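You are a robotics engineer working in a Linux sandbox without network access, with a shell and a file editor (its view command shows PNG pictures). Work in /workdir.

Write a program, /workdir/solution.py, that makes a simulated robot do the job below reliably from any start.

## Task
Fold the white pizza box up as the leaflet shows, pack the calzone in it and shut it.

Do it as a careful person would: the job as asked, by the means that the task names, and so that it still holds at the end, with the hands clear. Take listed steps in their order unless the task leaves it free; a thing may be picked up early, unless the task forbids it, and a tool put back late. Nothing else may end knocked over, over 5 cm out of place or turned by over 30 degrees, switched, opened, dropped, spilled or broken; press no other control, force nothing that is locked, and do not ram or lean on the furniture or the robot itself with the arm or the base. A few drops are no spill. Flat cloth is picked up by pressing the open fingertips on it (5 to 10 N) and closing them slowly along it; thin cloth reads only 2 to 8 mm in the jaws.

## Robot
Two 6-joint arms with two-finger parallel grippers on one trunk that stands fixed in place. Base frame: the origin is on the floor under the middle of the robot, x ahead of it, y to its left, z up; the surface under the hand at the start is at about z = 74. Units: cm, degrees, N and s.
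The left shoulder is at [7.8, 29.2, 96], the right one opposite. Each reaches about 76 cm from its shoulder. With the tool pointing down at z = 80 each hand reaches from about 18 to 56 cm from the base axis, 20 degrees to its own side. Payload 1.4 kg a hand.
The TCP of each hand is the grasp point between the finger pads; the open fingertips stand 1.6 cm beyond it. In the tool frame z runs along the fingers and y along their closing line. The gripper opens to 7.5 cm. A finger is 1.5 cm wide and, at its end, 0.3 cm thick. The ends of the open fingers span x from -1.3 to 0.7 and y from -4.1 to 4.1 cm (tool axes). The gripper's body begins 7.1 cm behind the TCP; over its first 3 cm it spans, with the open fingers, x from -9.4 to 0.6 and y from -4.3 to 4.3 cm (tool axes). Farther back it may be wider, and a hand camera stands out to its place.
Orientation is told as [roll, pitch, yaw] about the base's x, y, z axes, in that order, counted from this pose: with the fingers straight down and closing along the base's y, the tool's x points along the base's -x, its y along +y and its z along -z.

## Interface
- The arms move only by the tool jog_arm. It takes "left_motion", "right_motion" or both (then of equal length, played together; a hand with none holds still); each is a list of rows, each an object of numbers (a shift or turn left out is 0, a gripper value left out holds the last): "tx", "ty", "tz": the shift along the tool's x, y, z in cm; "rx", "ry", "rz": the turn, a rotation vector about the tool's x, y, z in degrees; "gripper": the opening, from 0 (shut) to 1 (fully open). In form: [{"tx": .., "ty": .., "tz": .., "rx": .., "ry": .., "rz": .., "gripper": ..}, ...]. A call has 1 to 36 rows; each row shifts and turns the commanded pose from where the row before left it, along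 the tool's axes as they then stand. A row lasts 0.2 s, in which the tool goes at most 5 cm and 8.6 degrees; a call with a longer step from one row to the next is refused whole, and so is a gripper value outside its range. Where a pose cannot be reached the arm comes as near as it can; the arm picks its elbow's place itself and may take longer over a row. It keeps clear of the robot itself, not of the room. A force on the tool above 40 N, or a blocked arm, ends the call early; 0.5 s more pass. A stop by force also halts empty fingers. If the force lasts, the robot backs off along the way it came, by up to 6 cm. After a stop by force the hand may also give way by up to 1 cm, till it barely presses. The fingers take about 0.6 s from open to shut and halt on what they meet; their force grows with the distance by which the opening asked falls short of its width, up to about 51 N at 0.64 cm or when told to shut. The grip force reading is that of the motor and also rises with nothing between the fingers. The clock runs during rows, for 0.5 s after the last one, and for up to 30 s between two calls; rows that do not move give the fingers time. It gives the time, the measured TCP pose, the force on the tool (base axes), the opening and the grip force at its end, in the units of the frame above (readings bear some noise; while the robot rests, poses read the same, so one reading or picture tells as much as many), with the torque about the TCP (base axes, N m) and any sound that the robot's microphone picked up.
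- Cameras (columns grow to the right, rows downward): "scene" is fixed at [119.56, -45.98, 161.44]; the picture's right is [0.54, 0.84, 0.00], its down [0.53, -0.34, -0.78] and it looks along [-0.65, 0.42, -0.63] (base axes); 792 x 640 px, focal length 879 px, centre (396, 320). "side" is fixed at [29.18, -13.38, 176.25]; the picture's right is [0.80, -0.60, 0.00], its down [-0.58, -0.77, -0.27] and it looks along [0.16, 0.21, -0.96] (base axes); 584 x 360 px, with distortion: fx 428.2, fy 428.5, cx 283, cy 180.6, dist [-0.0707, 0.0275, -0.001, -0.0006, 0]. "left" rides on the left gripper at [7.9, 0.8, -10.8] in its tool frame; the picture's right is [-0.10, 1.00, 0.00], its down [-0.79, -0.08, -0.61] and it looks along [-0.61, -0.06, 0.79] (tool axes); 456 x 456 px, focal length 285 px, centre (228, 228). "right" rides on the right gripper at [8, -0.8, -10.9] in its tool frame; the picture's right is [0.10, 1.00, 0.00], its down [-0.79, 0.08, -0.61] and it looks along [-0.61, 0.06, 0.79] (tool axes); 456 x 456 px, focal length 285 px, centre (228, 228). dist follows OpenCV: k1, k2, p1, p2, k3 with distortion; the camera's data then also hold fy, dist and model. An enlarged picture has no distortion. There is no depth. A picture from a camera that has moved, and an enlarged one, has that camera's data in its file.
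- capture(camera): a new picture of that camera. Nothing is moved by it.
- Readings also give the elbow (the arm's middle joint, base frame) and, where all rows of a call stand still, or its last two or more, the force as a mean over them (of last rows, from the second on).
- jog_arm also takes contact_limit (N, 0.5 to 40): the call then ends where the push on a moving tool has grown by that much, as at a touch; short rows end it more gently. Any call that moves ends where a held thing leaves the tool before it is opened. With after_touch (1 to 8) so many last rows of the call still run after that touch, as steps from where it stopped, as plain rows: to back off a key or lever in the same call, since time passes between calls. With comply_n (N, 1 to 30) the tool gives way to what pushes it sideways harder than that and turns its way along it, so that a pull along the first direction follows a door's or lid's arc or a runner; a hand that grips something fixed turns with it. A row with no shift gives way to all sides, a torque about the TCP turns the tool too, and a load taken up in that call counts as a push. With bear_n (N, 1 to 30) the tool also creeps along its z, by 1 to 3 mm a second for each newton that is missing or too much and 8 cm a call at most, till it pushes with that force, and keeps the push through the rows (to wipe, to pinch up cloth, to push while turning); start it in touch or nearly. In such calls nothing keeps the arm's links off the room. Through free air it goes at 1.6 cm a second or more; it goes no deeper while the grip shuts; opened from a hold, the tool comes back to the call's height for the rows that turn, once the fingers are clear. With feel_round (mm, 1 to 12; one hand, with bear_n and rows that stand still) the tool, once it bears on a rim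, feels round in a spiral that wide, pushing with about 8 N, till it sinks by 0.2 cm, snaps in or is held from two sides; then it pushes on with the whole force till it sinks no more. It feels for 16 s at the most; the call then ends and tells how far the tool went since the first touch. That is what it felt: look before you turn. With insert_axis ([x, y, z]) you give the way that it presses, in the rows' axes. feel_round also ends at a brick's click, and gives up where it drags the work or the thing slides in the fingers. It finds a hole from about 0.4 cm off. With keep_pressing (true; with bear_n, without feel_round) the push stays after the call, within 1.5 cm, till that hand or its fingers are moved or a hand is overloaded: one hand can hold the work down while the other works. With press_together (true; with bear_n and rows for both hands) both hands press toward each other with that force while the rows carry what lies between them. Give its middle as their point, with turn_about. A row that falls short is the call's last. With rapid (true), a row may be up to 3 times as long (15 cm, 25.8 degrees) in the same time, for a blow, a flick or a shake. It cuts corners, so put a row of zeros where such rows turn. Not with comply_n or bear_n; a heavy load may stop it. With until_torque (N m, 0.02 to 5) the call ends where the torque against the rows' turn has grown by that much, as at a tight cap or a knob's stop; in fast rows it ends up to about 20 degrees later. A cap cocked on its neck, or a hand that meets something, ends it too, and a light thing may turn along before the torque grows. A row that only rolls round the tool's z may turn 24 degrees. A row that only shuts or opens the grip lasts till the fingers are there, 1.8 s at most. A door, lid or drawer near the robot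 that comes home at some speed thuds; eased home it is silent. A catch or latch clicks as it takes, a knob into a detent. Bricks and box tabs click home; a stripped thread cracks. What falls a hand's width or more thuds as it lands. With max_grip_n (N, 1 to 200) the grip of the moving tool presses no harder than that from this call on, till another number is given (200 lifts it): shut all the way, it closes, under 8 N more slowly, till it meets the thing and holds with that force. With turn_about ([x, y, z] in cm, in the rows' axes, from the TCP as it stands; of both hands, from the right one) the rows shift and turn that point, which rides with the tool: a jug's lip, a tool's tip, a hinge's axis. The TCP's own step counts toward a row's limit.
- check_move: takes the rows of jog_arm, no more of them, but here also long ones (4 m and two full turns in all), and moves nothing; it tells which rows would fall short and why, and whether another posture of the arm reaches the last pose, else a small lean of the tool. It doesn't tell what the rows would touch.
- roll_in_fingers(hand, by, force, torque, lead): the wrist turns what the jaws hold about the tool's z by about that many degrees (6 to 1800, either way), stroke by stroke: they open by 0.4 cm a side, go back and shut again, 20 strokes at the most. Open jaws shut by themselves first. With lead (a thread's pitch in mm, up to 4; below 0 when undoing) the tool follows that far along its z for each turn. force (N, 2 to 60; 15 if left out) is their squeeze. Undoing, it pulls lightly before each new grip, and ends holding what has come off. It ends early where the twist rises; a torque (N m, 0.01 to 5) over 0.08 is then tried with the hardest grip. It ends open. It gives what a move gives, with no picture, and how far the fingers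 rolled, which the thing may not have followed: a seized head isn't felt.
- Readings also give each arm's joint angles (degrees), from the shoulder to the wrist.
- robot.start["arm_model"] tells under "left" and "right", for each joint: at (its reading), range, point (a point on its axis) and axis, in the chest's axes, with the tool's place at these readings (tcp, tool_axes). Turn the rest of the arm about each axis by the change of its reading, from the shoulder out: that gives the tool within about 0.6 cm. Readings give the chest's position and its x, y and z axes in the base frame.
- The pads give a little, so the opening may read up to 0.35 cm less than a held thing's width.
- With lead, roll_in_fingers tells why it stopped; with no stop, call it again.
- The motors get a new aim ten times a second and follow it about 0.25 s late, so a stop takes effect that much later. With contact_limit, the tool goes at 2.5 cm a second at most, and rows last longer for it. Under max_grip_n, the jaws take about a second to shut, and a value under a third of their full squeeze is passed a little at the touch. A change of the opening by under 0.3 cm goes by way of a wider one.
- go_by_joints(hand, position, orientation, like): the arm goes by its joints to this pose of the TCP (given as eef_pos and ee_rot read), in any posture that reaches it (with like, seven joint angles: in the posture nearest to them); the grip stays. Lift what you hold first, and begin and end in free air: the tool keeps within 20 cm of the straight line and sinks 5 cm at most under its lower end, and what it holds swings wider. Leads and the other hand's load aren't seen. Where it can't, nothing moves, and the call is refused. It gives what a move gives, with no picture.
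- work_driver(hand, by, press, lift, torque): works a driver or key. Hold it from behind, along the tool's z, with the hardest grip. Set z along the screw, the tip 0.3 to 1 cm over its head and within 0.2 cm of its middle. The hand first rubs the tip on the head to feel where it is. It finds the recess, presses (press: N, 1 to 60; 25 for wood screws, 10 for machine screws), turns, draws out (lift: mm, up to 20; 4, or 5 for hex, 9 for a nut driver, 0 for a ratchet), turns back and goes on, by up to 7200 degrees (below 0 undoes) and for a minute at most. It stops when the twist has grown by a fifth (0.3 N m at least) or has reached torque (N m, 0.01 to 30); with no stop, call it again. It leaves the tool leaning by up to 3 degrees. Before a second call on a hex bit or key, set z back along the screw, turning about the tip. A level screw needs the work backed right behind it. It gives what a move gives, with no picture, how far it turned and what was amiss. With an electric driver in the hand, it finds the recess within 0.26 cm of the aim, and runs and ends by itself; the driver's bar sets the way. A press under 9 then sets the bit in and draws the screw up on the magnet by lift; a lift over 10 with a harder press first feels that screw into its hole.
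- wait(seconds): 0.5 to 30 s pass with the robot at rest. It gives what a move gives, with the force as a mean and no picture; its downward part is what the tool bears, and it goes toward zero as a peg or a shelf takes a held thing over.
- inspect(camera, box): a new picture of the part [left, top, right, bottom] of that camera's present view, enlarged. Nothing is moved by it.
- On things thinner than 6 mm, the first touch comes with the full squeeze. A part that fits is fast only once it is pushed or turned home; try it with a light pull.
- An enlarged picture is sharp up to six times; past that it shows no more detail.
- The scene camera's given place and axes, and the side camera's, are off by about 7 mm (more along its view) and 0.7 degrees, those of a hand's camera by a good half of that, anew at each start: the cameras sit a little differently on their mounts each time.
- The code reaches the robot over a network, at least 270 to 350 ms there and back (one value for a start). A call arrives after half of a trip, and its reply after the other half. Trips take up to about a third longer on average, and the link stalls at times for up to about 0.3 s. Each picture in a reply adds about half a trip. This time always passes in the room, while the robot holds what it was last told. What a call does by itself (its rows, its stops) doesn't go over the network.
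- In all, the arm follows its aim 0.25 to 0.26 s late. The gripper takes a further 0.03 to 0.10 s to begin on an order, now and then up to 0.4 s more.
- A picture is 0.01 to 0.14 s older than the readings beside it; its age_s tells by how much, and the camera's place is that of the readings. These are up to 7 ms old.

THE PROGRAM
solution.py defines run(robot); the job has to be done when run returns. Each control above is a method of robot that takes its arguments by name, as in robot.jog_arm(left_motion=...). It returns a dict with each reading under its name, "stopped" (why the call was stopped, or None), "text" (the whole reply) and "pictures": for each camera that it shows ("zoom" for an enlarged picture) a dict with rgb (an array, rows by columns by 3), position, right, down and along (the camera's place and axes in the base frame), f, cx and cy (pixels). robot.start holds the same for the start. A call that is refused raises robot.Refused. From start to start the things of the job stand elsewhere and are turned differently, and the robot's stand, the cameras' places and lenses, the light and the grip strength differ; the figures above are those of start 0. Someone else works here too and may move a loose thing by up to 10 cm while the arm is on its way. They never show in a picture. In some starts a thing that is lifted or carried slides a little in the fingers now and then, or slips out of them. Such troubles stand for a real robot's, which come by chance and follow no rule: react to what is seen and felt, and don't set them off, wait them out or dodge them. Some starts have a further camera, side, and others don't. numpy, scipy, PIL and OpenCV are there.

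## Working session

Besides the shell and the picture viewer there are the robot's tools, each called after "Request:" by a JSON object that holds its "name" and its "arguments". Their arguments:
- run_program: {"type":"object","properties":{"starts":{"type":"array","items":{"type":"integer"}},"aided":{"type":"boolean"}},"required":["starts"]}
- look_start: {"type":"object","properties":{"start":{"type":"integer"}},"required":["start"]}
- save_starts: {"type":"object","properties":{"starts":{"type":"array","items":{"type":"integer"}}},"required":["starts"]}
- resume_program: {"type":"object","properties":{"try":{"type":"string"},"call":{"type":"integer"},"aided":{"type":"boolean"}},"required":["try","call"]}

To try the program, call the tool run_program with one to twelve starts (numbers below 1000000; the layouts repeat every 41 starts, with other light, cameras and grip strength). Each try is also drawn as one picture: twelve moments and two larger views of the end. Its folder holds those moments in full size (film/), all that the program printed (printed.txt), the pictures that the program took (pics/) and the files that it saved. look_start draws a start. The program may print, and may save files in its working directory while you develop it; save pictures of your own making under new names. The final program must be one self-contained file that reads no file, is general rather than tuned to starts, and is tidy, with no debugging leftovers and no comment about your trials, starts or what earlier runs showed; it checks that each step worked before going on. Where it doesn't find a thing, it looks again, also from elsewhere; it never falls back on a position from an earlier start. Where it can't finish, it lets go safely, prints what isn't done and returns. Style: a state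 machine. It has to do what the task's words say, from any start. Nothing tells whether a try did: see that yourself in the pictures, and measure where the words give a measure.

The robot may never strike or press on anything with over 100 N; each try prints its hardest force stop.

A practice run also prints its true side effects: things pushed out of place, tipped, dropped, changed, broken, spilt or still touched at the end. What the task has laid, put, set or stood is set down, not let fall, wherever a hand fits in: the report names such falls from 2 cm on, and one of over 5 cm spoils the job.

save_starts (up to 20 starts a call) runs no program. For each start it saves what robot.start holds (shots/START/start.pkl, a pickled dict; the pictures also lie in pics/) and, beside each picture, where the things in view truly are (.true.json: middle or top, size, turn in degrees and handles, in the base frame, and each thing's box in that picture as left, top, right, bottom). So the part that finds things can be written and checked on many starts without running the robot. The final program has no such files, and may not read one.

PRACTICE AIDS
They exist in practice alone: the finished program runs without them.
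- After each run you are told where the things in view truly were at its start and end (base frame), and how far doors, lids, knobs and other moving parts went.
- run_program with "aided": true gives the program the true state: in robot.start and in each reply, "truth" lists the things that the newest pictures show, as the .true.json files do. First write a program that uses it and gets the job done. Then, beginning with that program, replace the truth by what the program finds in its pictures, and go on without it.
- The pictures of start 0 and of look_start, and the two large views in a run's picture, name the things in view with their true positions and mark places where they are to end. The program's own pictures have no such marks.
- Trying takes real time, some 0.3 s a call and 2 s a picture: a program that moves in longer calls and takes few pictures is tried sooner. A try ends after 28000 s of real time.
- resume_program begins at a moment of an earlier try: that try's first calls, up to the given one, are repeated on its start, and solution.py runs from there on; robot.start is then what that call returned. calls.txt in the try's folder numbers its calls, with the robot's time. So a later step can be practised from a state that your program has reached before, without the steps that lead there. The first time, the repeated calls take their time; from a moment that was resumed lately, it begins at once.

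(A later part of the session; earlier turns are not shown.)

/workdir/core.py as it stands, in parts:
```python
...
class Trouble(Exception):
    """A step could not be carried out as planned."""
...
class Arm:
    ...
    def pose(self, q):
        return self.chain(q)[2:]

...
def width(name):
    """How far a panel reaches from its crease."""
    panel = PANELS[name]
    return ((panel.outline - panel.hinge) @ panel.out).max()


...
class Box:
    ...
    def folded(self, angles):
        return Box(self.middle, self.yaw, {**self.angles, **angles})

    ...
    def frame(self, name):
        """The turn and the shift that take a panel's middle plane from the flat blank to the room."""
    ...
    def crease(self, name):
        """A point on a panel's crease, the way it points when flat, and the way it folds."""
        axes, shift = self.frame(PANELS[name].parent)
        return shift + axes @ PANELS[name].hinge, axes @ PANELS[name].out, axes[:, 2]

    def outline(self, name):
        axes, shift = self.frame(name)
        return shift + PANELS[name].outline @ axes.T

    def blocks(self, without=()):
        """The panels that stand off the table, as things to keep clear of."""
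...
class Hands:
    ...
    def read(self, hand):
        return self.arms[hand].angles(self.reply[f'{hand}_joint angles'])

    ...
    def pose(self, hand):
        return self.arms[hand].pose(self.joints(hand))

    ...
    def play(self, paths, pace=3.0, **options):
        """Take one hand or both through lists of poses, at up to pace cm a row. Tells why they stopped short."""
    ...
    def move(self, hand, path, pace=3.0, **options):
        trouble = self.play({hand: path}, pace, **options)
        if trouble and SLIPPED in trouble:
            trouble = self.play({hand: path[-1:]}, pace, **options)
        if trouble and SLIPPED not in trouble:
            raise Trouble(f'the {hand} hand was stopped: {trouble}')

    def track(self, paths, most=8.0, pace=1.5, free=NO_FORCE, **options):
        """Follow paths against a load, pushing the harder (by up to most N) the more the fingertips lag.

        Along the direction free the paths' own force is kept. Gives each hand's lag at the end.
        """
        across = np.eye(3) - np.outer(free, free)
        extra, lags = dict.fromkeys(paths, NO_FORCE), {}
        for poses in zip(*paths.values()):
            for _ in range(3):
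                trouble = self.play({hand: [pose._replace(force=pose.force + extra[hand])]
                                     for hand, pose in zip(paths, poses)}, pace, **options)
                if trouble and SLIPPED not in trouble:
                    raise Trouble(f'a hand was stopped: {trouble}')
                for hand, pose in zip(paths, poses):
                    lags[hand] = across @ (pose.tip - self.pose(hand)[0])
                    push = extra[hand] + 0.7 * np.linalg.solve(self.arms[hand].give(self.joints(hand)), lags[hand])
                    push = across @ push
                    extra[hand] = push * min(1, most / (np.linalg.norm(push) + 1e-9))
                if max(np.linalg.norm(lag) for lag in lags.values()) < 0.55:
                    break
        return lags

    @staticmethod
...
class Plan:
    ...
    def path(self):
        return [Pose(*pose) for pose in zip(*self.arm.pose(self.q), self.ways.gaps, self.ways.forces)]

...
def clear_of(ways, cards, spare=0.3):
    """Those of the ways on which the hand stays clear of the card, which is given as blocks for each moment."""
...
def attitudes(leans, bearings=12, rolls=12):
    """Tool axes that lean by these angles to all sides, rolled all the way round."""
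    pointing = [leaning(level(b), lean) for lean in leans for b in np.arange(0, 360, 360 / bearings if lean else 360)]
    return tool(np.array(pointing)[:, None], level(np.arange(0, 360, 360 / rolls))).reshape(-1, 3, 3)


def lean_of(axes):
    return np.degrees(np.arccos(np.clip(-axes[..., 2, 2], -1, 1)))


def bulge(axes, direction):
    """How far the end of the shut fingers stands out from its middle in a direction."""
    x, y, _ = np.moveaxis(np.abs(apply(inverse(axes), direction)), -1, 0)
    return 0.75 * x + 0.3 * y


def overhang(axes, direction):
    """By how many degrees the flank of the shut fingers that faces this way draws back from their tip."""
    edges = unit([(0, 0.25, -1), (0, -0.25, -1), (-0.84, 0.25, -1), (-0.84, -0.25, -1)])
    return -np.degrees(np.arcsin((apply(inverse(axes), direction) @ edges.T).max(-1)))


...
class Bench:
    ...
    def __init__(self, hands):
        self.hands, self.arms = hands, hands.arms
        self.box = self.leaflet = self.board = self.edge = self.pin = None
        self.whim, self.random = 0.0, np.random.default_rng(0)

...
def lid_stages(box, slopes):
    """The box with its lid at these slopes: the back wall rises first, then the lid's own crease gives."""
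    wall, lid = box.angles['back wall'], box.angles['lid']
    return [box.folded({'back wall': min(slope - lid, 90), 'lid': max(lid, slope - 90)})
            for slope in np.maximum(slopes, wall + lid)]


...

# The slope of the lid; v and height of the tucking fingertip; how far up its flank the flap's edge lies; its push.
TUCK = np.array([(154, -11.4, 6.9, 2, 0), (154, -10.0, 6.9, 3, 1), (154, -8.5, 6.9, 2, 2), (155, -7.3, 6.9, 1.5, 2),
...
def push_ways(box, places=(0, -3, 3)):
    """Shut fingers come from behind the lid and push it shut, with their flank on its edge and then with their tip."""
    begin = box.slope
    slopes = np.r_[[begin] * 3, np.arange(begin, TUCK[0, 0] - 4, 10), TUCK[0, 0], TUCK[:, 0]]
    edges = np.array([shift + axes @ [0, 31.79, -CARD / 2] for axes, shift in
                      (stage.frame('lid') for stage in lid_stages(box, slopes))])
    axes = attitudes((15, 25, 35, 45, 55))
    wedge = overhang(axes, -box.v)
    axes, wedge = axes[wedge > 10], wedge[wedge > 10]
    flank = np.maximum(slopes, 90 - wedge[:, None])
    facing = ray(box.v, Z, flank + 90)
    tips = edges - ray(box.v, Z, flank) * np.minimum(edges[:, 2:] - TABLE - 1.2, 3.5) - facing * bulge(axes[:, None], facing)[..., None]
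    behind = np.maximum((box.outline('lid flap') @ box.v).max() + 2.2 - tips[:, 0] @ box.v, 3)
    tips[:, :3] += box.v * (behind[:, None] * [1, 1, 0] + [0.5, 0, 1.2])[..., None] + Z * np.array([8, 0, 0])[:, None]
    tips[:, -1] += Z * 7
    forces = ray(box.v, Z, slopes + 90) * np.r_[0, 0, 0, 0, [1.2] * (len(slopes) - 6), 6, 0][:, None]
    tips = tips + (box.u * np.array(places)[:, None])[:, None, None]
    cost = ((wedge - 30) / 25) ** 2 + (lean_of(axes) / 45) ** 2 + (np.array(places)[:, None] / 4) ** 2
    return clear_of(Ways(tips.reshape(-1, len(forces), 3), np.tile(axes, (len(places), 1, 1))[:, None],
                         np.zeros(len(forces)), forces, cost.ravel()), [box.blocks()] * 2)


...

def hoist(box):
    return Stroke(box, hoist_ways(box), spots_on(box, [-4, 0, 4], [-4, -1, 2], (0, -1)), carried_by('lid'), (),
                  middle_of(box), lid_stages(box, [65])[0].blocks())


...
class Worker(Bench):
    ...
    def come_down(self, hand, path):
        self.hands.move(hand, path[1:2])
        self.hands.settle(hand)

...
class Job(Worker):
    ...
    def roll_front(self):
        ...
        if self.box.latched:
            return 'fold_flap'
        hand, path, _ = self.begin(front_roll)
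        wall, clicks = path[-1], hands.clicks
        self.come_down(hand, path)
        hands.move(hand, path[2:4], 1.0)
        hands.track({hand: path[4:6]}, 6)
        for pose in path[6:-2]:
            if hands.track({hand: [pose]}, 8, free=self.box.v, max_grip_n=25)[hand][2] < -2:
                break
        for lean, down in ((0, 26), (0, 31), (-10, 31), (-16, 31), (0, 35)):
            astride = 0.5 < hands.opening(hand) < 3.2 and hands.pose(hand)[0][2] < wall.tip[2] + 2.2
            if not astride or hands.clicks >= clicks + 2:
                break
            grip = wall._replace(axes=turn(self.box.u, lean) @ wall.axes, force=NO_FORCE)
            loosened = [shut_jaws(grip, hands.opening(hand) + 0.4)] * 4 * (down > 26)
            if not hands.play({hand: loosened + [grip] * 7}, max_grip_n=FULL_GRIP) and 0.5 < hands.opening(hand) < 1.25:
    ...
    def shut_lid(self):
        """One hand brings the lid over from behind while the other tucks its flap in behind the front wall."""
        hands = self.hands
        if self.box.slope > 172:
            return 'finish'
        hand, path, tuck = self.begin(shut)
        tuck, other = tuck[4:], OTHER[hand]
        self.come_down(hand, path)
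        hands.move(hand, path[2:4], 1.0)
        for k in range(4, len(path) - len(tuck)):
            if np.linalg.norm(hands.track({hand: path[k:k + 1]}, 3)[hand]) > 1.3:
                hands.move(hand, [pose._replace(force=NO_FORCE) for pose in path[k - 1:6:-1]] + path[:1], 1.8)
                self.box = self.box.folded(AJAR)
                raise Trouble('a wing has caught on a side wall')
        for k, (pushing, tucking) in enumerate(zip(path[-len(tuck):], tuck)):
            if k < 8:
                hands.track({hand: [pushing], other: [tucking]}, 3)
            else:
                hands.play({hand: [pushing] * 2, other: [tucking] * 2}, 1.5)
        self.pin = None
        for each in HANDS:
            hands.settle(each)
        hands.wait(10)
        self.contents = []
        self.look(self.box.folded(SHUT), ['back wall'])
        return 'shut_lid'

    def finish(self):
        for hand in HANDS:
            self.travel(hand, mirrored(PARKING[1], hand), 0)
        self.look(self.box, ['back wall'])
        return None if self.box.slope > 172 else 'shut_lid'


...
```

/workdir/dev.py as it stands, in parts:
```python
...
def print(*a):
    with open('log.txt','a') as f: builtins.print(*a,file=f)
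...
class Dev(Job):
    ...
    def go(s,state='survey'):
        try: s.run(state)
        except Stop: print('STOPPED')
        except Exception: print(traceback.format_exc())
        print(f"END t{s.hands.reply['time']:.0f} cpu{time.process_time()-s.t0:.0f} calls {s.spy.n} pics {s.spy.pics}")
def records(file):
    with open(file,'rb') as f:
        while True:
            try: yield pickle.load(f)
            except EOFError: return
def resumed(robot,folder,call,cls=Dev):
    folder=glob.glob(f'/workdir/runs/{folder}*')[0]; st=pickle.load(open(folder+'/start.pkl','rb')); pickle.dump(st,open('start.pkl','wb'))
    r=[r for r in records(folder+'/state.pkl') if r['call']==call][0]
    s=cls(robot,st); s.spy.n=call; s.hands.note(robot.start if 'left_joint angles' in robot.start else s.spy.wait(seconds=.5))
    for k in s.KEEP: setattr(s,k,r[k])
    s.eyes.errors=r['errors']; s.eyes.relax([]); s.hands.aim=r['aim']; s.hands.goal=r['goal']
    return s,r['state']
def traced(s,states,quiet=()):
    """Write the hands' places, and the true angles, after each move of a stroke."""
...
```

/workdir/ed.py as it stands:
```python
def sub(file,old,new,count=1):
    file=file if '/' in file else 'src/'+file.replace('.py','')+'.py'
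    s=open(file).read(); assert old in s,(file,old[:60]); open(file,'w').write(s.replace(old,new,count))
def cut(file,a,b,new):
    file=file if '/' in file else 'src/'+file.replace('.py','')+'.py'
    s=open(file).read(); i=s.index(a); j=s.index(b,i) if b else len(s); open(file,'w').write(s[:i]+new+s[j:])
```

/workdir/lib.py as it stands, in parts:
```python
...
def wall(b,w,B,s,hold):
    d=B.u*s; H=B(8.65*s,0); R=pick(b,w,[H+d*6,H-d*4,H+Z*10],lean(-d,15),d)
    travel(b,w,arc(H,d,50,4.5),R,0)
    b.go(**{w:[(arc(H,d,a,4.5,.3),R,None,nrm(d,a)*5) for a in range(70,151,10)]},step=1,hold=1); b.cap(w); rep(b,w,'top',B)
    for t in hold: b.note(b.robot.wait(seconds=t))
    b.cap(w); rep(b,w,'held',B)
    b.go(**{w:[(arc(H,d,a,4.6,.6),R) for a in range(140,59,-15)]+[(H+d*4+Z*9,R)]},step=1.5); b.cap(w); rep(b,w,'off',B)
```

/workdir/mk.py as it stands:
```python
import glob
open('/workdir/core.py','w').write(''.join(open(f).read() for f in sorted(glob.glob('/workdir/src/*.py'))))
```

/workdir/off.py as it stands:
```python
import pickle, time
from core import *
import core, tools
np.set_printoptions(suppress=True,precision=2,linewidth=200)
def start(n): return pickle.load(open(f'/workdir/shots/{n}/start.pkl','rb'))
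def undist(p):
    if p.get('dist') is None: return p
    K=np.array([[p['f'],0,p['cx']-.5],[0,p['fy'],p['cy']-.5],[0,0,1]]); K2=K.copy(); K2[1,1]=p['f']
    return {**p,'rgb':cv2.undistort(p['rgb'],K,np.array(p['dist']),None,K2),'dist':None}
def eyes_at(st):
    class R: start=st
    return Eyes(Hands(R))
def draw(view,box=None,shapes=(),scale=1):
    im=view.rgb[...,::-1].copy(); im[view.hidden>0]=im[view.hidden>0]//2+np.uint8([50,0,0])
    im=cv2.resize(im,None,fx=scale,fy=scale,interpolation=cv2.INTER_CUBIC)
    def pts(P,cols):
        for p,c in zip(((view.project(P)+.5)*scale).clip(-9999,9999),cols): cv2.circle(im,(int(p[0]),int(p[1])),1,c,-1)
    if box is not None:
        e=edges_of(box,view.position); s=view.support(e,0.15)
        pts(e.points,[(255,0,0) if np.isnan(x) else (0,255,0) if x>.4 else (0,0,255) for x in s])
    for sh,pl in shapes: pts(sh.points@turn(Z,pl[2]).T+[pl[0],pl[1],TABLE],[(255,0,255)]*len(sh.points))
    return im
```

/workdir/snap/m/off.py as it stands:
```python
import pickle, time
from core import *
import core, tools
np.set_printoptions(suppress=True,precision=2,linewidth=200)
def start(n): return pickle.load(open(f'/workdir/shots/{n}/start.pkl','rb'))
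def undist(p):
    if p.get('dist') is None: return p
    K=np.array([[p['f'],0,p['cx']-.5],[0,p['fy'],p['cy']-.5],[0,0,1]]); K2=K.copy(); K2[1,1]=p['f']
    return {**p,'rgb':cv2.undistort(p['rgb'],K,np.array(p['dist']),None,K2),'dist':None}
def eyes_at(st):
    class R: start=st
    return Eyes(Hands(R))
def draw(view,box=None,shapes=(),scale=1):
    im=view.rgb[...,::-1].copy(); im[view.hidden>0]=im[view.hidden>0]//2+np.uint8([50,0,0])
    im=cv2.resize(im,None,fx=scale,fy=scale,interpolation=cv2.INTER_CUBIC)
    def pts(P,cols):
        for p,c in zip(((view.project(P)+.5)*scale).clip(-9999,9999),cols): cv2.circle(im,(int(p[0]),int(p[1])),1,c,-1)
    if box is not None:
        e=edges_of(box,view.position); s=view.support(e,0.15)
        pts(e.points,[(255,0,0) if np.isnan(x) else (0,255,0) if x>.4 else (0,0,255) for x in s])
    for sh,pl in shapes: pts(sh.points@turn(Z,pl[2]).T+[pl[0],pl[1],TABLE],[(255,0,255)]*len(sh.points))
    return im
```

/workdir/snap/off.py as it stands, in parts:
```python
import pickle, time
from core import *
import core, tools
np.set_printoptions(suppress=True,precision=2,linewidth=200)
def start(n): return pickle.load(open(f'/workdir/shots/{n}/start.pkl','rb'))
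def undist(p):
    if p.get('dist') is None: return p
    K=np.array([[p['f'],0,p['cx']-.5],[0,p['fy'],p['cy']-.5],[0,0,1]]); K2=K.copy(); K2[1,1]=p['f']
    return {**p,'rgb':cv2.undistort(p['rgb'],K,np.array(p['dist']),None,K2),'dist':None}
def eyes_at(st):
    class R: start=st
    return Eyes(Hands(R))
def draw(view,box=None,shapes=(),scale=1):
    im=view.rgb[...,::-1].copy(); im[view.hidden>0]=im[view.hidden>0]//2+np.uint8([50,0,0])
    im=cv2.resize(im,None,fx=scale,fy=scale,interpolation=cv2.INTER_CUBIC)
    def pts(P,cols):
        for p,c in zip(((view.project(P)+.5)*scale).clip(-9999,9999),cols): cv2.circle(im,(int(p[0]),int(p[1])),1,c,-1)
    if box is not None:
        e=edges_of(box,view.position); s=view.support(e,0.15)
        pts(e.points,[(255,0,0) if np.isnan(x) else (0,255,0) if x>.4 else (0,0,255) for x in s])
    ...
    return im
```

```bash
cd /workdir; ls runs | tail -20; for s in 164 165 181; do echo == $s; grep -h shut_lid runs/089_start$s*/trace.txt | awk 'NR<=34' | cut -c1-250 | tail -22; done
```

```text
087_start129
087_start130
087_start135
087_start136
087_start142
087_start145
087_start147
088_start130
089_start164
089_start165
089_start172
089_start173
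089_start175
089_start179
089_start180
089_start181
089_start182
089_start184
089_start185
089_start187
== 164
817 shut_lid l goal(-0.1 9.6 19.3) lag(0.3 0.1 -0.2) rot(1 -0 0) f(0 -1 -0) w0.00 | bw82 b(-0.3 -0.3 0.3) 
819 shut_lid l goal(-0.1 7.1 19.1) lag(0.3 0.2 -0.1) rot(1 -0 0) f(0 -1 -0) w0.00 | bw90 b(-0.3 -0.3 0.3) 
821 shut_lid l goal(-0.1 4.7 18.5) lag(0.4 -0.1 -0.1) rot(0 -0 0) f(0 -1 -0) w0.00 | l18 b(-0.3 -0.3 0.3) 
823 shut_lid l goal(-0.1 2.4 17.5) lag(0.3 -0.0 -0.1) rot(0 -1 0) f(0 -1 -1) w0.00 | l28 b(-0.3 -0.3 0.3) 
825 shut_lid l goal(-0.1 0.3 16.1) lag(0.3 0.0 -0.2) rot(1 -0 0) f(-0 -1 -1) w0.00 | l39 b(-0.3 -0.3 0.3) 
827 shut_lid l goal(-0.1 -1.5 14.3) lag(0.3 0.1 -0.2) rot(1 -0 0) f(-0 -1 -1) w0.00 | l50 b(-0.3 -0.3 0.3) 
829 shut_lid l goal(-0.1 -3.2 11.7) lag(0.3 0.1 -0.3) rot(1 -0 0) f(-0 -1 -1) w0.00 | l62 b(-0.3 -0.3 0.3) 
831 shut_lid l goal(-0.1 -3.2 11.7) lag(0.3 0.2 -0.4) rot(1 -0 0) f(-0 -1 -1) w0.00 r goal(0.2 -11.0 6.9) lag(0.3 -0.1 0.8) rot(0 -1 0) f(0 0 0) w0.00 | b(-0.3 -0.3 0.3) 
833 shut_lid l goal(-0.1 -3.2 11.7) lag(0.3 0.2 0.0) rot(0 -0 -0) f(1 -1 -2) w0.00 r goal(0.2 -11.0 6.9) lag(0.2 -0.0 0.5) rot(0 -1 0) f(-1 -1 2) w0.00 | b(-0.3 -0.3 0.3) 
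835 shut_lid l goal(-0.1 -3.2 11.7) lag(0.1 0.1 0.1) rot(0 -0 -0) f(1 -0 -2) w0.00 r goal(0.2 -11.0 6.9) lag(0.1 0.0 0.4) rot(-0 -0 0) f(-1 -1 2) w0.00 | l63 b(-0.3 -0.3 0.3) 
837 shut_lid l goal(-0.1 -3.2 11.7) lag(0.3 0.1 0.1) rot(0 -0 -0) f(-0 -1 -1) w0.00 r goal(0.1 -9.3 6.9) lag(0.3 -0.1 0.4) rot(-0 -1 -0) f(-0 1 0) w0.00 | b(-0.3 -0.3 0.3) 
839 shut_lid l goal(-0.1 -3.2 11.7) lag(0.3 0.1 0.1) rot(0 -0 -0) f(-0 -1 -1) w0.00 r goal(0.1 -8.1 6.9) lag(0.4 0.6 0.9) rot(2 -1 0) f(-0 2 0) w0.00 | lf76 b(-0.3 -0.3 -0.0) 
841 shut_lid l goal(-0.1 -3.2 11.7) lag(0.2 -0.1 -0.1) rot(-0 -1 -0) f(0 -0 -1) w0.00 r goal(0.1 -8.1 6.9) lag(0.4 0.3 0.8) rot(1 -1 0) f(-1 2 3) w0.00 | lf78 b(-0.3 -0.3 -0.0) 
843 shut_lid l goal(-0.1 -3.2 11.7) lag(0.3 -0.1 -0.1) rot(-0 -1 -0) f(1 -0 -1) w0.00 r goal(0.1 -8.1 6.9) lag(0.4 0.3 0.7) rot(1 -1 0) f(-1 1 3) w0.00 | b(-0.3 -0.3 -0.0) 
845 shut_lid l goal(-0.1 -3.3 11.5) lag(0.3 -0.1 -0.3) rot(-0 -1 0) f(0 -1 -1) w0.00 r goal(0.1 -7.0 6.9) lag(0.5 0.6 1.1) rot(2 -1 0) f(-0 2 0) w0.00 | lf91 b(-0.3 -0.3 -0.0) 
847 shut_lid l goal(-0.1 -3.3 11.5) lag(0.3 -0.1 -0.3) rot(0 -1 -0) f(0 -2 -2) w0.00 r goal(0.1 -7.0 6.9) lag(0.5 0.2 0.8) rot(1 -1 0) f(-1 1 3) w0.00 | lf98 b(-0.3 -0.3 -0.0) 
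849 shut_lid l goal(-0.1 -3.3 11.5) lag(0.3 -0.1 -0.2) rot(0 -0 -0) f(1 -2 -3) w0.00 r goal(0.1 -7.0 6.9) lag(0.5 0.2 0.8) rot(1 -1 0) f(-1 1 3) w0.00 | b(-0.3 -0.3 -0.0) 
851 shut_lid l goal(-0.1 -3.6 10.6) lag(0.3 -0.2 -0.7) rot(0 -1 -0) f(0 -0 -1) w0.00 r goal(0.1 -7.2 6.8) lag(0.5 0.4 1.1) rot(2 -2 -0) f(-0 2 0) w0.00 | iw93 lf96 b(-0.3 -0.3 -0.0) 
853 shut_lid l goal(-0.1 -3.6 10.6) lag(0.1 0.0 -0.7) rot(0 -1 -0) f(1 -2 -3) w0.00 r goal(0.1 -7.2 6.8) lag(0.4 0.7 1.2) rot(2 -2 1) f(-1 1 3) w0.00 | b(-0.1 -0.5 -1.0) 
855 shut_lid l goal(-0.1 -3.6 10.6) lag(0.1 0.0 -0.6) rot(0 -1 -0) f(1 -2 -3) w0.00 r goal(0.1 -7.2 6.8) lag(0.4 0.7 1.2) rot(2 -1 0) f(-1 1 3) w0.00 | b(-0.0 -0.6 -1.0) 
857 shut_lid l goal(-0.1 -4.0 9.7) lag(0.1 -0.1 -1.4) rot(1 -0 0) f(0 -0 -1) w0.00 r goal(0.1 -7.3 6.7) lag(0.5 0.8 1.3) rot(3 -2 1) f(-0 2 0) w0.00 | l65 b(-0.0 -0.6 -0.9) 
859 shut_lid l goal(-0.1 -4.0 9.7) lag(0.2 0.1 -1.2) rot(1 -1 0) f(0 -2 -4) w0.00 r goal(0.1 -7.3 6.7) lag(0.7 0.9 1.4) rot(3 -2 1) f(-1 1 3) w0.00 | b(-0.0 -0.9 -2.2) 
== 165
740 shut_lid l goal(-0.0 6.7 19.1) lag(-0.0 -0.0 -0.2) rot(1 -0 -0) f(-0 -1 -0) w0.00 | bw90 b(-0.1 -0.0 0.4) 
742 shut_lid l goal(-0.0 4.3 18.5) lag(0.0 -0.1 -0.1) rot(1 -1 0) f(0 -1 -0) w0.00 | l20 b(-0.1 -0.0 0.4) 
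744 shut_lid l goal(-0.0 2.1 17.4) lag(0.0 0.0 -0.1) rot(0 -1 0) f(0 -1 -1) w0.00 | l30 b(-0.1 -0.0 0.4) 
746 shut_lid l goal(-0.0 0.0 15.9) lag(-0.0 -0.0 -0.2) rot(1 -1 0) f(-0 -1 -1) w0.00 | l39 b(-0.1 -0.0 0.4) 
748 shut_lid l goal(-0.0 -1.6 14.2) lag(-0.0 0.0 -0.3) rot(0 -1 0) f(0 -1 -1) w0.00 | l49 b(-0.1 -0.0 0.4) 
750 shut_lid l goal(-0.0 -3.2 11.8) lag(0.0 0.1 -0.2) rot(0 -1 0) f(-0 -1 -1) w0.00 | l62 b(-0.1 -0.0 0.4) 
752 shut_lid l goal(-0.0 -3.2 11.8) lag(-0.0 0.1 -0.2) rot(0 -1 0) f(-0 -1 -1) w0.00 r goal(-0.2 -11.4 6.9) lag(0.3 -0.0 0.9) rot(0 -1 -0) f(0 0 0) w0.00 | b(-0.1 -0.0 0.4) 
754 shut_lid l goal(-0.0 -3.2 11.8) lag(-0.1 0.1 -0.1) rot(0 -1 -0) f(0 -0 -1) w0.00 r goal(-0.2 -11.4 6.9) lag(0.1 0.1 0.2) rot(-0 -1 0) f(-0 -1 2) w0.00 | b(-0.1 -0.0 0.4) 
756 shut_lid l goal(-0.0 -3.2 11.8) lag(-0.1 0.1 -0.1) rot(0 -1 -0) f(-0 -1 -1) w0.00 r goal(-0.2 -9.7 6.9) lag(0.2 -0.0 0.4) rot(-0 -1 -0) f(0 1 0) w0.00 | b(-0.1 -0.0 0.4) 
758 shut_lid l goal(-0.0 -3.2 11.8) lag(-0.1 0.0 -0.1) rot(0 -1 -0) f(-0 -1 -1) w0.00 r goal(-0.2 -8.5 6.9) lag(0.2 0.8 0.6) rot(1 -1 0) f(0 2 0) w0.00 | lf61 b(-0.1 -0.0 0.4) 
760 shut_lid l goal(-0.0 -3.2 11.8) lag(-0.1 -0.1 -0.1) rot(0 -1 -0) f(-0 -1 -1) w0.00 r goal(-0.2 -8.5 6.9) lag(0.2 0.6 0.6) rot(1 -1 0) f(0 3 1) w0.00 | b(-0.1 -0.0 0.7) 
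762 shut_lid l goal(-0.0 -3.2 11.8) lag(-0.0 -0.1 -0.1) rot(0 -1 -0) f(-0 -1 -2) w0.00 r goal(-0.2 -8.5 6.9) lag(0.2 0.5 0.5) rot(1 -1 0) f(0 4 1) w0.00 | bw88 l64 b(-0.1 -0.0 0.7) 
764 shut_lid l goal(-0.0 -3.3 11.6) lag(-0.0 -0.2 -0.3) rot(0 -1 -0) f(0 -1 -1) w0.00 r goal(-0.2 -7.5 6.9) lag(0.3 1.3 1.1) rot(2 -1 0) f(0 2 0) w0.00 | lf72 b(-0.0 -0.1 0.7) 
766 shut_lid l goal(-0.0 -3.3 11.6) lag(-0.0 -0.2 -0.4) rot(0 -1 -0) f(0 -2 -2) w0.00 r goal(-0.2 -7.5 6.9) lag(0.2 1.1 1.1) rot(2 -1 0) f(0 4 2) w0.00 | lf74 b(-0.0 -0.1 0.7) 
768 shut_lid l goal(-0.0 -3.3 11.6) lag(-0.1 -0.2 -0.5) rot(0 -1 -0) f(0 -3 -3) w0.00 r goal(-0.2 -7.5 6.9) lag(0.2 1.0 1.1) rot(2 -1 0) f(0 4 2) w0.00 | b(-0.0 -0.1 0.7) 
770 shut_lid l goal(-0.0 -3.7 10.8) lag(-0.1 -0.6 -1.2) rot(0 -1 -0) f(-0 -0 -1) w0.00 r goal(-0.2 -7.7 6.8) lag(0.2 1.0 1.2) rot(3 -1 0) f(0 2 0) w0.00 | b(-0.0 -0.1 0.7) 
772 shut_lid l goal(-0.0 -3.7 10.8) lag(-0.0 -0.5 -1.2) rot(0 -1 -0) f(0 -3 -3) w0.00 r goal(-0.2 -7.7 6.8) lag(0.2 1.0 1.1) rot(3 -1 0) f(-0 3 2) w0.00 | b(-0.0 -0.1 0.7) 
774 shut_lid l goal(-0.0 -3.7 10.8) lag(-0.1 -0.4 -1.2) rot(1 -1 -0) f(0 -3 -3) w0.00 r goal(-0.2 -7.7 6.8) lag(0.2 1.1 1.1) rot(3 -1 0) f(-0 3 3) w0.00 | bw90 l62 b(-0.0 -0.1 0.7) 
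776 shut_lid l goal(-0.0 -4.0 9.9) lag(-0.1 -0.6 -1.9) rot(1 -2 -0) f(0 -0 -1) w0.00 r goal(-0.2 -7.7 6.7) lag(0.2 1.2 1.2) rot(3 -1 0) f(0 2 0) w0.00 | b(-0.0 -0.1 0.7) 
778 shut_lid l goal(-0.0 -4.0 9.9) lag(-0.1 -0.6 -1.8) rot(1 -2 -0) f(0 -2 -3) w0.00 r goal(-0.2 -7.7 6.7) lag(0.2 1.2 1.2) rot(3 -1 0) f(-0 3 2) w0.00 | b(-0.0 -0.1 0.7) 
780 shut_lid l goal(-0.0 -4.0 9.9) lag(-0.1 -0.6 -1.8) rot(1 -2 -0) f(0 -2 -3) w0.00 r goal(-0.2 -7.7 6.7) lag(0.2 1.2 1.2) rot(3 -1 0) f(-0 4 2) w0.00 | b(-0.0 -0.1 0.7) 
782 shut_lid l goal(-0.0 -4.2 9.2) lag(-0.1 -0.6 -2.2) rot(1 -2 -0) f(0 -0 -1) w0.00 r goal(-0.2 -7.9 6.6) lag(0.2 1.4 1.3) rot(3 -1 0) f(0 2 0) w0.00 | lf68 b(-0.0 -0.1 0.7) 
== 181
784 shut_lid l goal(-0.1 6.6 19.1) lag(0.1 -0.1 -0.2) rot(1 -1 0) f(0 -1 -0) w0.00 | bw90 l10 b(0.1 -0.2 1.0) 
786 shut_lid l goal(-0.1 4.3 18.4) lag(0.2 -0.3 -0.0) rot(0 -1 0) f(-0 -1 -0) w0.00 | l20 b(0.1 -0.2 0.7) 
788 shut_lid l goal(-0.1 2.0 17.3) lag(0.1 -0.2 -0.1) rot(0 -1 0) f(-0 -1 -1) w0.00 | l30 b(0.1 -0.2 0.7) 
790 shut_lid l goal(-0.1 -0.0 15.8) lag(0.2 -0.2 -0.1) rot(0 -1 0) f(-0 -1 -1) w0.00 | l40 b(0.1 -0.2 0.7) 
792 shut_lid l goal(-0.1 -1.7 14.0) lag(0.1 -0.2 -0.1) rot(0 -1 -0) f(-0 -1 -1) w0.00 | l51 b(0.1 -0.2 0.7) 
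794 shut_lid l goal(-0.1 -3.2 11.7) lag(0.2 -0.1 -0.2) rot(0 -1 -0) f(0 -1 -1) w0.00 | l62 b(0.1 -0.2 0.7) 
796 shut_lid l goal(-0.1 -3.2 11.7) lag(0.1 -0.1 -0.2) rot(0 -1 -0) f(0 -1 -1) w0.00 r goal(-0.4 -11.3 6.8) lag(0.1 -0.3 0.3) rot(-0 -1 0) f(0 0 0) w0.00 | b(0.1 -0.2 0.7) 
798 shut_lid l goal(-0.1 -3.2 11.7) lag(0.1 -0.1 -0.2) rot(0 -1 -0) f(0 -1 -1) w0.00 r goal(-0.4 -9.6 6.8) lag(0.0 -0.3 0.0) rot(-1 -1 0) f(-0 1 0) w0.00 | b(0.1 -0.2 0.7) 
800 shut_lid l goal(-0.1 -3.2 11.7) lag(0.1 -0.2 -0.2) rot(0 -1 -0) f(0 -1 -1) w0.00 r goal(-0.4 -8.4 6.8) lag(0.0 0.1 0.5) rot(-0 -1 0) f(-0 2 0) w0.00 | lf71 b(0.1 -0.2 0.7) 
802 shut_lid l goal(-0.1 -3.3 11.5) lag(0.1 -0.3 -0.4) rot(0 -1 -0) f(-0 -1 -1) w0.00 r goal(-0.4 -7.4 6.8) lag(-0.0 0.7 0.8) rot(1 -1 0) f(-0 2 0) w0.00 | lf78 b(0.1 -0.2 0.7) 
804 shut_lid l goal(-0.1 -3.3 11.5) lag(0.1 -0.3 -0.6) rot(0 -1 -0) f(0 -2 -3) w0.00 r goal(-0.4 -7.4 6.8) lag(0.0 0.3 0.7) rot(1 -0 -0) f(0 3 2) w0.00 | lf86 b(0.1 -0.2 0.7) 
806 shut_lid l goal(-0.1 -3.3 11.5) lag(0.1 -0.3 -0.6) rot(0 -1 -0) f(0 -3 -3) w0.00 r goal(-0.4 -7.4 6.8) lag(-0.0 0.3 0.7) rot(1 -0 -0) f(0 2 3) w0.00 | b(0.1 -0.2 0.7) 
808 shut_lid l goal(-0.1 -3.7 10.6) lag(0.1 -0.5 -1.1) rot(0 -1 0) f(-0 -0 -1) w0.00 r goal(-0.4 -7.6 6.7) lag(-0.0 0.4 0.9) rot(2 -0 -0) f(-0 2 0) w0.00 | lf89 b(0.1 -0.2 0.7) 
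810 shut_lid l goal(-0.1 -3.7 10.6) lag(0.1 -0.2 -0.7) rot(0 -1 0) f(0 -2 -3) w0.00 r goal(-0.4 -7.6 6.7) lag(-0.0 0.2 0.7) rot(1 -0 -0) f(0 2 3) w0.00 | l65 lf94 b(0.1 -0.2 0.7) 
812 shut_lid l goal(-0.1 -3.7 10.6) lag(0.1 -0.3 -0.7) rot(0 -1 0) f(0 -2 -3) w0.00 r goal(-0.4 -7.6 6.7) lag(0.0 0.3 0.7) rot(1 -0 -0) f(0 1 3) w0.00 | b(0.1 -0.2 0.7) 
814 shut_lid l goal(-0.1 -4.0 9.7) lag(0.1 -0.4 -1.4) rot(1 -1 0) f(0 -0 -1) w0.00 r goal(-0.4 -7.8 6.6) lag(-0.0 0.3 0.8) rot(2 0 -1) f(-0 2 0) w0.00 | b(0.0 -0.3 1.0) 
816 shut_lid l goal(-0.1 -4.0 9.7) lag(0.0 -0.3 -1.4) rot(1 -1 0) f(0 -2 -3) w0.00 r goal(-0.4 -7.8 6.6) lag(-0.1 0.5 0.8) rot(2 -0 -0) f(0 2 3) w0.00 | b(0.1 -0.5 0.7) 
818 shut_lid l goal(-0.1 -4.0 9.7) lag(0.0 -0.3 -1.4) rot(1 -1 -0) f(0 -2 -3) w0.00 r goal(-0.4 -7.8 6.6) lag(-0.1 0.5 0.8) rot(2 -0 -0) f(0 2 3) w0.00 | b(0.1 -0.5 0.7) 
820 shut_lid l goal(-0.1 -4.2 9.1) lag(0.0 -0.5 -2.0) rot(1 -1 -0) f(-0 -0 -1) w0.00 r goal(-0.4 -8.0 6.5) lag(-0.1 0.3 0.7) rot(2 0 -0) f(-0 2 0) w0.00 | b(0.1 -0.5 0.7) 
822 shut_lid l goal(-0.1 -4.2 9.1) lag(0.0 -0.3 -2.0) rot(1 -1 -0) f(0 -2 -3) w0.00 r goal(-0.4 -8.0 6.5) lag(-0.0 0.4 0.7) rot(2 0 -0) f(-0 2 2) w0.00 | b(0.1 -0.6 0.7) 
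824 shut_lid l goal(-0.1 -4.2 9.1) lag(-0.0 -0.3 -2.0) rot(1 -1 -0) f(0 -2 -4) w0.00 r goal(-0.4 -8.0 6.5) lag(-0.1 0.4 0.7) rot(1 0 -0) f(0 2 3) w0.00 | b(0.1 -0.6 1.0) 
826 shut_lid l goal(-0.1 -4.4 8.2) lag(-0.0 -0.3 -2.9) rot(1 -1 0) f(-0 -0 -1) w0.00 r goal(-0.4 -8.3 6.5) lag(-0.1 0.4 0.7) rot(2 0 -0) f(-0 1 0) w0.00 | b(0.2 -0.8 1.0) 
```

```bash
cd /workdir; for s in 164 165 175 179 180 181 182 184 185 187; do echo "== $s $(grep -A12 FOLD_FLAP runs/089_start$s/log.txt | grep -o 'lf=[0-9]*' | tr '\n' ' ') $(grep -A3 SHUT_LID runs/089_start$s/log.txt | grep aim | head -2 | cut -c1-70| tr '\n' ' ')"; done; grep -h 'sweep' runs/089_start165/trace.txt | grep -E 'goal\([-0-9. ]+ (3[0-9]|29)\.' | cut -c1-140 | head -20; cat batch.py; cat mock.py | head -70
```

```text
== 164 lf=14 lf=32 lf=58 lf=64     aim 1v err(0.5 0.1 1.0) r c0.0 z(0.0 0.0 -1.0) d(0.2 -0.0 -0.0) 
== 165 lf=22 lf=57     aim 1v Ellw+4 r c0.3 z(-0.1 0.4 -0.9) d(-0.3 0.1 -0.0)    aim 4v l c0.7 z(-0.1 -0.6 -0.8) d(-0.0 -0.2 0.2) 
== 175 lf=14 lf=32 lf=57     aim 1v r c0.7 z(0.2 0.5 -0.8) d(-0.3 -0.2 -0.1)    aim 4v l c0.7 z(0.1 -0.6 -0.8) d(-0.2 -0.1 -0.0) 
== 179 lf=21 lf=60     aim 4v l c1.8 z(-0.7 0.2 -0.7) d(-0.3 -0.1 -0.0)    aim 4v r c1.6 z(0.1 -0.6 -0.8) d(0.0 0.0 0.0) 
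== 180 lf=19 lf=35 lf=58 lf=53     aim 1v r c0.5 z(0.1 0.4 -0.9) d(-0.1 0.1 0.0)    aim 4v l c1.0 z(-0.1 -0.6 -0.8) d(-0.1 -0.1 0.1) 
== 181 lf=11 lf=20 lf=60 lf=55 lf=47 lf=64     aim 1v err(-0.6 -0.1 -0.0) r c0.6 z(-0.2 0.5 -0.8) d(-0.6 -0.1 -0.1    aim 4v l c1.0 z(-0.1 -0.4 -0.9) d(-0.1 -0.0 -0.0) 
== 182 lf=20 lf=59     aim 4v err(-2.4 -4.5 -4.5) Ebw-5 BAD r c0.2 z(0.0 -0.2 -1.0)    aim 4v l c1.1 z(0.0 -0.5 -0.9) d(-0.1 -0.3 0.0) 
== 184 lf=17 lf=32 lf=59     aim 1v err(-0.3 0.7 -0.0) r c0.0 z(0.0 -0.0 -1.0) d(-0.9 0.6 -0.0)    aim 4v err(-0.5 -1.0 12.9) Ebw+29 El+54 Elf-4 Ellw-5 Erlw-7 Erbe+8  
== 185 lf=24 lf=62     aim 4v r c1.6 z(0.7 0.3 -0.7) d(-0.2 0.0 -0.1)    aim 4v l c1.3 z(-0.1 -0.6 -0.8) d(0.1 -0.1 0.1) 
== 187 lf=16 lf=34 lf=58 lf=45 lf=63     aim 1v r c0.5 z(0.1 0.4 -0.9) d(-0.0 -0.1 -0.0)    aim 1v l c0.7 z(-0.1 -0.6 -0.8) d(-0.1 0.2 -0.3) 
499 sweep l goal(0.0 38.5 2.4) lag(-0.2 0.1 -0.0) rot(0 0 -0) f(0 0 0) w0.00 
500 sweep l goal(0.0 36.7 0.4) lag(0.5 0.6 0.1) rot(2 -1 -0) f(-0 -2 0) w0.00 
501 sweep l goal(0.0 36.3 1.3) lag(0.5 0.7 0.0) rot(2 -1 0) f(-0 -4 2) w0.00 
502 sweep l goal(0.0 36.3 1.3) lag(0.5 0.7 0.0) rot(2 -0 0) f(0 -3 2) w0.00 
503 sweep l goal(0.0 36.3 1.3) lag(0.5 0.6 -0.0) rot(2 -1 0) f(0 -2 2) w0.00 
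504 sweep l goal(0.0 35.6 2.1) lag(0.3 0.2 0.1) rot(2 -0 0) f(1 -2 3) w0.00 
505 sweep l goal(0.0 34.8 2.7) lag(0.2 -0.1 0.1) rot(1 -0 -0) f(1 -2 3) w0.00 
506 sweep l goal(0.0 33.9 3.2) lag(0.2 -0.3 0.1) rot(1 -0 -0) f(1 -2 2) w0.00 
507 sweep l goal(0.0 33.0 3.4) lag(0.1 -0.2 -0.0) rot(0 -0 -0) f(2 -3 1) w0.00 
508 sweep l goal(0.0 32.2 3.6) lag(-0.2 -0.4 0.2) rot(-0 0 -0) f(2 -4 -1) w0.00 
509 sweep l goal(0.0 31.3 3.5) lag(-0.3 -0.3 0.2) rot(-0 0 -0) f(2 -4 -1) w0.00 
511 sweep l goal(0.0 38.5 7.9) lag(0.3 0.2 0.6) rot(1 -1 -0) f(0 0 0) w0.00 
import sys; sys.path.insert(0,'/workdir')
from dev import *
def run(robot):
    d=Dev(robot); d.LIMIT=2700; d.TROUBLES=5; d.SHARE=.7; traced(d,['roll_front','shut_lid','pack','break_crease']); d.go()
"""Planning-only run of the whole job on the saved layouts."""
from off import *
import sys, builtins, types
LAY=pickle.load(open('layouts.pkl','rb'))
class Fake:
    class Refused(Exception): pass
    def __init__(s,n):
        s.start=start(n); s.r={k:v for k,v in s.start.items() if k.endswith(('angles','width'))}; s.arms={h:Arm(s.start,h) for h in HANDS}; s.t=0; s.calls=0; s.hold=False
    def wait(s,seconds): s.t+=seconds; return {**s.r,'text':'','stopped':None}
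    def jog_arm(s,**k):
        text=''
        for h,a in s.arms.items():
            rows=k.get(h+'_motion')
            if not rows: continue
            tip,R=a.pose(a.angles(s.r[h+'_joint angles'])); p=tcp(tip,R)
            for r in rows:
                assert np.linalg.norm([r['tx'],r['ty'],r['tz']])<=5 and np.linalg.norm([r['rx'],r['ry'],r['rz']])<=8.6
                p=p+R@[r['tx'],r['ty'],r['tz']]; R=R@from_vector([r['rx'],r['ry'],r['rz']])
            q,room=a.solve(p+TIP*R[:,2],R); full=np.zeros(7); full[JOINTS]=MIDDLE+a.signs*(q-MIDDLE)
            s.r[h+'_joint angles']=full; s.r[h+'_grip_width']=max(rows[-1]['gripper']*JAWS,5*(k.get('max_grip_n')==5)); n=len(rows)
            if k.get('max_grip_n')==4: text='heard: click, click'
        s.t+=n*.2+.9; s.calls+=1
        return {**s.r,'text':text,'stopped':None}
class Mock(Job):
    def __init__(s,n):
        super().__init__(Fake(n)); lf,bd,ed,bx,cz=LAY[n]; s.log=[]
        s.leaflet=lf; s.board=np.r_[cz[:2],cz[2]]; s.edge=(ed[0],10.5 if n==19 else ed[1]+1); s.box=Box(bx,bx[2]); s.cz=Lie(np.r_[cz[:2],TABLE+BOARD],cz[2]); s.t0=time.process_time()
        s.eyes.take=lambda *a:types.SimpleNamespace(position=np.zeros(3)); core.board_rise=lambda *a:0
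        for h in HANDS: s.travel(h,mirrored(LOOKOUTS[0],h),0)
    def look(s,expected,loose=()):
        s.unpin(); s.box=expected
        if loose: s.log.append(''.join(w[0] for w in loose[0].split())+f':{s.cost:.0f}')
    def choose(s,k):
        r=super().choose(k); s.cost=r[0]; return r
    def aim(s,plan,ways): return nearest_path(ways(s.box),plan.path[1],0)
    def better_place(s,rate):
        t=time.process_time(); r=super().better_place(rate); t=time.process_time()-t
        if r: d=numbers_of(r)[:3]; s.log.append(f"[{d[0]:.0f},{d[1]:.0f},{d[2]:.0f} {t:.0f}s]")
        elif t>2: s.log.append(f'[stay {t:.0f}s]')
        return r
    def carry(s,p): s.log.append('C'+p[0].hand[0]); super().carry(p)
    def slide(s,p): s.log.append('S'); super().slide(p)
    def locate_calzone(s): return s.cz
    def see_calzone(s,*a):
        c=s.cz; s.cz=Lie(s.box.at(0,0,CARD),0); return c
    def recover(s):
        s.fails=getattr(s,'fails',0)+1
        if s.fails>2: raise KeyboardInterrupt
        return super().recover()
if __name__=='__main__':
  for n in map(int,sys.argv[1:]):
    m=Mock(n); core.print=lambda x:m.log.append('<'+x.replace('Trouble while ','')+'>')
    try: m.run('crease_front')
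    except KeyboardInterrupt: pass
    print(n,f'cpu {time.process_time()-m.t0:.0f} sim {m.hands.robot.t:.0f} calls {m.hands.robot.calls}',' '.join(m.log).replace('The box is folded, the calzone is in it and the lid is shut.','DONE'),flush=True)
```

```bash
cd /workdir; cat > e1.py <<'EOF'
from ed import *
cut('g_folds','# The slope of the lid; v and height','def hoist(box)','''# The slope of the lid, the angle of its flap, and the force with which a fingertip holds that in.
TUCK = np.array([(157, 25, 0), (157, 50, 0), (157, 66, 1.5), (157, 80, 2.5), (157, 93, 3.5), (157, 106, 4), (161, 106, 4),
                 (165, 105, 4), (168, 102, 3.5), (170, 98, 3), (171, 60, 0), (176, 40, 0), (180, 25, 0), (180, 0, 0)])
BENT, TUCKED = 6, 10


def push_ways(box):
    """Shut fingers come from behind the lid and push it shut, with their flank on its edge and then with their tip."""
    begin = box.slope
    slopes = np.r_[[begin] * 3, np.arange(begin, TUCK[0, 0] - 4, 10), TUCK[0, 0], TUCK[:, 0]]
    edges = np.array([shift + axes @ [0, 31.79, -CARD / 2] for axes, shift in
                      (stage.frame('lid') for stage in lid_stages(box, slopes))])
    axes = attitudes((15, 25, 35, 45, 55))
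    wedge = overhang(axes, -box.v)
    axes, wedge = axes[wedge > 10], wedge[wedge > 10]
    flank = np.maximum(slopes, 90 - wedge[:, None])
    facing = ray(box.v, Z, flank + 90)
    tips = edges - ray(box.v, Z, flank) * np.minimum(edges[:, 2:] - TABLE - 1.2, 3.5)
    tips -= facing * bulge(axes[:, None], facing)[..., None]
    behind = np.maximum((box.outline('lid flap') @ box.v).max() + 2.2 - tips[:, 0] @ box.v, 3)
    tips[:, :3] += box.v * (behind[:, None] * [1, 1, 0] + [0.5, 0, 1.2])[..., None] + Z * np.array([8, 0, 0])[:, None]
    tips[:, -1] += Z * 7
    forces = ray(box.v, Z, slopes + 90) * np.r_[0, 0, 0, 0, [1.2] * (len(slopes) - 6), 6, 0][:, None]
    cost = ((wedge - 30) / 25) ** 2 + (lean_of(axes) / 45) ** 2
    return clear_of(Ways(tips, axes[:, None], np.zeros(len(forces)), forces, cost), [box.blocks()] * 2)


LAP = 1.4


def tuck_ways(box):
    """Shut fingertips back the front wall while the lid comes over; then they bend its flap in behind that wall."""
    slopes, angles, pushes = TUCK.T
    axes = attitudes((15, 25, 35, 45, 55))
    wedge = overhang(axes, box.v)
    axes, wedge = axes[wedge > 8], wedge[wedge > 8]
    hinges = np.array([stage.crease('lid flap')[0] for stage in lid_stages(box, slopes)])
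    inward = ray(box.v, Z, slopes + angles + 90)
    tips = hinges + ray(box.v, Z, slopes + angles) * (width('lid flap') - LAP)
    tips = tips - inward * (CARD / 2 + bulge(axes[:, None], inward))[..., None]
    tips[:, TUCKED:] = tips[:, TUCKED - 1, None] - axes[:, None, :, 2] * np.array([2, 3, 4, 6])[:, None]
    backing = box.at(0, np.array([-13.5, -12.3, -9.9, -9.4, -12]) - bulge(axes, box.v)[:, None], [10.5, 3.2, 3.2, 3.2, 7])
    forces = np.r_[np.zeros((5, 3)), inward * pushes[:, None]]
    return Ways(np.concatenate([backing, tips], 1), axes[:, None], np.zeros(len(forces)), forces,
                ((wedge - 25) / 14) ** 2 + (lean_of(axes) / 45) ** 2)


''')
sub('g_folds',"slopes = np.r_[[begin] * 3, np.arange(begin, TUCK[0, 0] - 4, 10), TUCK[0, 0], TUCK[:, 0]]","slopes = np.r_[[begin] * 3, np.arange(begin, TUCK[0, 0] - 4, 10), [TUCK[0, 0]] * 2, TUCK[:, 0]]")
sub('d_hands',"def track(self, paths, most=8.0, pace=1.5, free=NO_FORCE, **options):","def track(self, paths, most=8.0, pace=1.5, free=NO_FORCE, jam=np.inf, **options):")
sub('d_hands',"""Along the direction free the paths' own force is kept. Gives each hand's lag at the end.
""","""Along the direction free the paths' own force is kept. Ends early where a hand lags by more than jam.
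        Gives the greatest lag at the end.
""")
sub('d_hands',"""                if max(np.linalg.norm(lag) for lag in lags.values()) < 0.55:
                    break
        return lags
""","""                lag = max(lags.values(), key=np.linalg.norm)
                if np.linalg.norm(lag) < 0.55:
                    break
            if np.linalg.norm(lag) > jam:
                break
        return lag
""")
sub('k_job',"max_grip_n=25)[hand][2] < -2","max_grip_n=25)[2] < -2")
cut('k_job','        hand, path, tuck = self.begin(shut)','        self.pin = None\n        for each in HANDS','''        hand, path, tuck = self.begin(shut)
        other, over = OTHER[hand], len(path) - len(TUCK) - 1
        self.come_down(hand, path)
        hands.move(hand, path[2:4], 1.0)
        if np.linalg.norm(hands.track({hand: path[4:over]}, 3, jam=1.3)) > 1.3:
            self.back_off(hand, path[:over])
            raise Trouble('a wing has caught on a side wall')
        both = {hand: path[over + 1:], other: tuck[5:]}
        hands.move(other, tuck[4:6], 2)
        if np.linalg.norm(hands.track({each: both[each][1:TUCKED] for each in HANDS}, 6, 1.0, jam=1.3)) > 1.3:
            hands.move(other, [tuck[5], tuck[0]])
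            self.back_off(hand, path[:over])
            raise Trouble('the flap does not go in behind the front wall')
        hands.play({each: [pose for pose in both[each][TUCKED:] for _ in range(2)] for each in HANDS}, 1.5)
''')
sub('k_job','''    def finish(self):''','''    def back_off(self, hand, path):
        """Let the lid spring open again, with the hand that pushed it going back along its path."""
        here = np.argmin([np.linalg.norm(pose.tip - self.hands.pose(hand)[0]) for pose in path])
        self.hands.move(hand, [pose._replace(force=NO_FORCE) for pose in path[here:6:-1]] + path[:1], 1.8)
        self.box = self.box.folded(AJAR)

    def finish(self):''')
sub('i_eyes' if '+ 50' in open('src/i_eyes.py').read() else 'h_see','+ 50','+ 50',1)
EOF
python3 e1.py; grep -n "+ 50\|- 50" src/*.py; grep -n "def find_edge" -A28 src/h_see.py
```

```text
src/i_eyes.py:314:        lines = np.int32(np.round((points @ inward + 50) / 0.25))
src/i_eyes.py:317:        best = max(best, (scores.max(), (inward, scores.argmax() * 0.25 - 50)), key=lambda found: found[0])
```

```bash
cd /workdir; sed -n 296,318p src/i_eyes.py; sed -i 's/(points @ inward + 50) \/ 0.25/(points @ inward + 150) \/ 0.25/; s/scores.argmax() \* 0.25 - 50/scores.argmax() * 0.25 - 150/' src/i_eyes.py; python3 mk.py; cat > solution.py <<'EOF'
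import sys; sys.path.insert(0,'/workdir')
from dev import *
def run(robot):
    d,state=resumed(robot,'089_start165',707); d.TROUBLES=0; d.STOP='finish'; traced(d,['shut_lid']); d.go(state)
EOF
cat > t13.py <<'EOF'
from off import *
r=[r for r in __import__('dev').records('runs/089_start165/state.pkl') if r['call']==707][0]
box=r['box']; w=tuck_ways(box); p=push_ways(box); k=w.cost.argmin()
print(len(w.gaps),len(p.gaps),len(TUCK)); print(np.c_[(w.tips[k]-box.middle)@box.axes,w.forces@box.axes].round(1)); print(w.axes[k,0,:,2]@box.axes)
EOF
python3 t13.py
```

```text
    scores = np.array([hunt([view], [image], BOARD_SHAPE._replace(points=BOARD_SHAPE.points + Z * rise), board,
                            (5, 5, 6), 0.12, 0.15)[1] for rise in rises])
    weights = np.exp((scores - scores.max()) / 0.015 - (rises / 1.5) ** 2 / 2)
    return rises @ weights / weights.sum() * (scores.max() > 0.15)


def find_edge(views, box, facing):
    """The table's near edge, which runs roughly across this bearing: the way in from it, and its distance from the base.

    Laid on the table's plane, all pictures have a step there, with calm wood on one side and a jumble on the other.
    """
    grid = box.middle + np.moveaxis(np.mgrid[-46:8:0.25, -50:50:0.5, :1], 0, -1)[:, :, 0] @ turn(Z, facing).T
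    colours = np.array([[view.sample(view.channel(colour, 1.0), view.project(grid)) for colour in (X, Z)] for view in views])
    steps = np.minimum(np.linalg.norm(colours[:, :, 2:] - colours[:, :, :-2], axis=1), 0.3)
    counts = np.isfinite(steps).sum(0)
    steps, points = (np.nansum(steps, 0) / (counts + 1))[counts > 1], grid[1:-1][counts > 1]
    best = (0.04, None)
    for inward in level(facing + np.arange(-27, 27, 0.5)):
        lines = np.int32(np.round((points @ inward + 50) / 0.25))
        profile = np.bincount(lines, steps) / (np.bincount(lines) + 12)
        scores = np.correlate(profile, np.r_[[0.5 / 20] * 20, 0.25, 0.5, 0.25, 0, [-1.5 / 19] * 19], 'same')
        best = max(best, (scores.max(), (inward, scores.argmax() * 0.25 - 50)), key=lambda found: found[0])
    return best[1]
19 34 14
[[ -0.  -14.2  10.5   0.    0.    0. ]
 [  0.  -13.    3.2   0.    0.    0. ]
 [ -0.  -10.6   3.2   0.    0.    0. ]
 [  0.  -10.1   3.2   0.    0.    0. ]
 [ -0.  -12.7   7.    0.    0.    0. ]
 [ -0.   -9.9  12.6   0.    0.    0. ]
 [  0.   -9.6  11.1   0.    0.    0. ]
 [  0.   -9.3  10.5   0.    1.   -1.1]
 [  0.   -9.   10.   -0.    2.1  -1.4]
 [  0.   -8.5   9.6   0.    3.3  -1.2]
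 [  0.   -8.    9.3  -0.    4.   -0.5]
 [  0.   -8.2   8.1   0.    4.   -0.2]
 [ -0.   -8.5   6.9  -0.    4.   -0. ]
 [ -0.   -8.7   6.    0.    3.5  -0. ]
 [  0.   -8.9   5.4   0.    3.   -0.1]
 [  0.3  -9.7   7.3   0.    0.    0. ]
 [  0.4 -10.1   8.2   0.    0.    0. ]
 [  0.5 -10.5   9.1   0.    0.    0. ]
 [  0.8 -11.3  10.9   0.    0.    0. ]]
[-0.14  0.4  -0.91]
```

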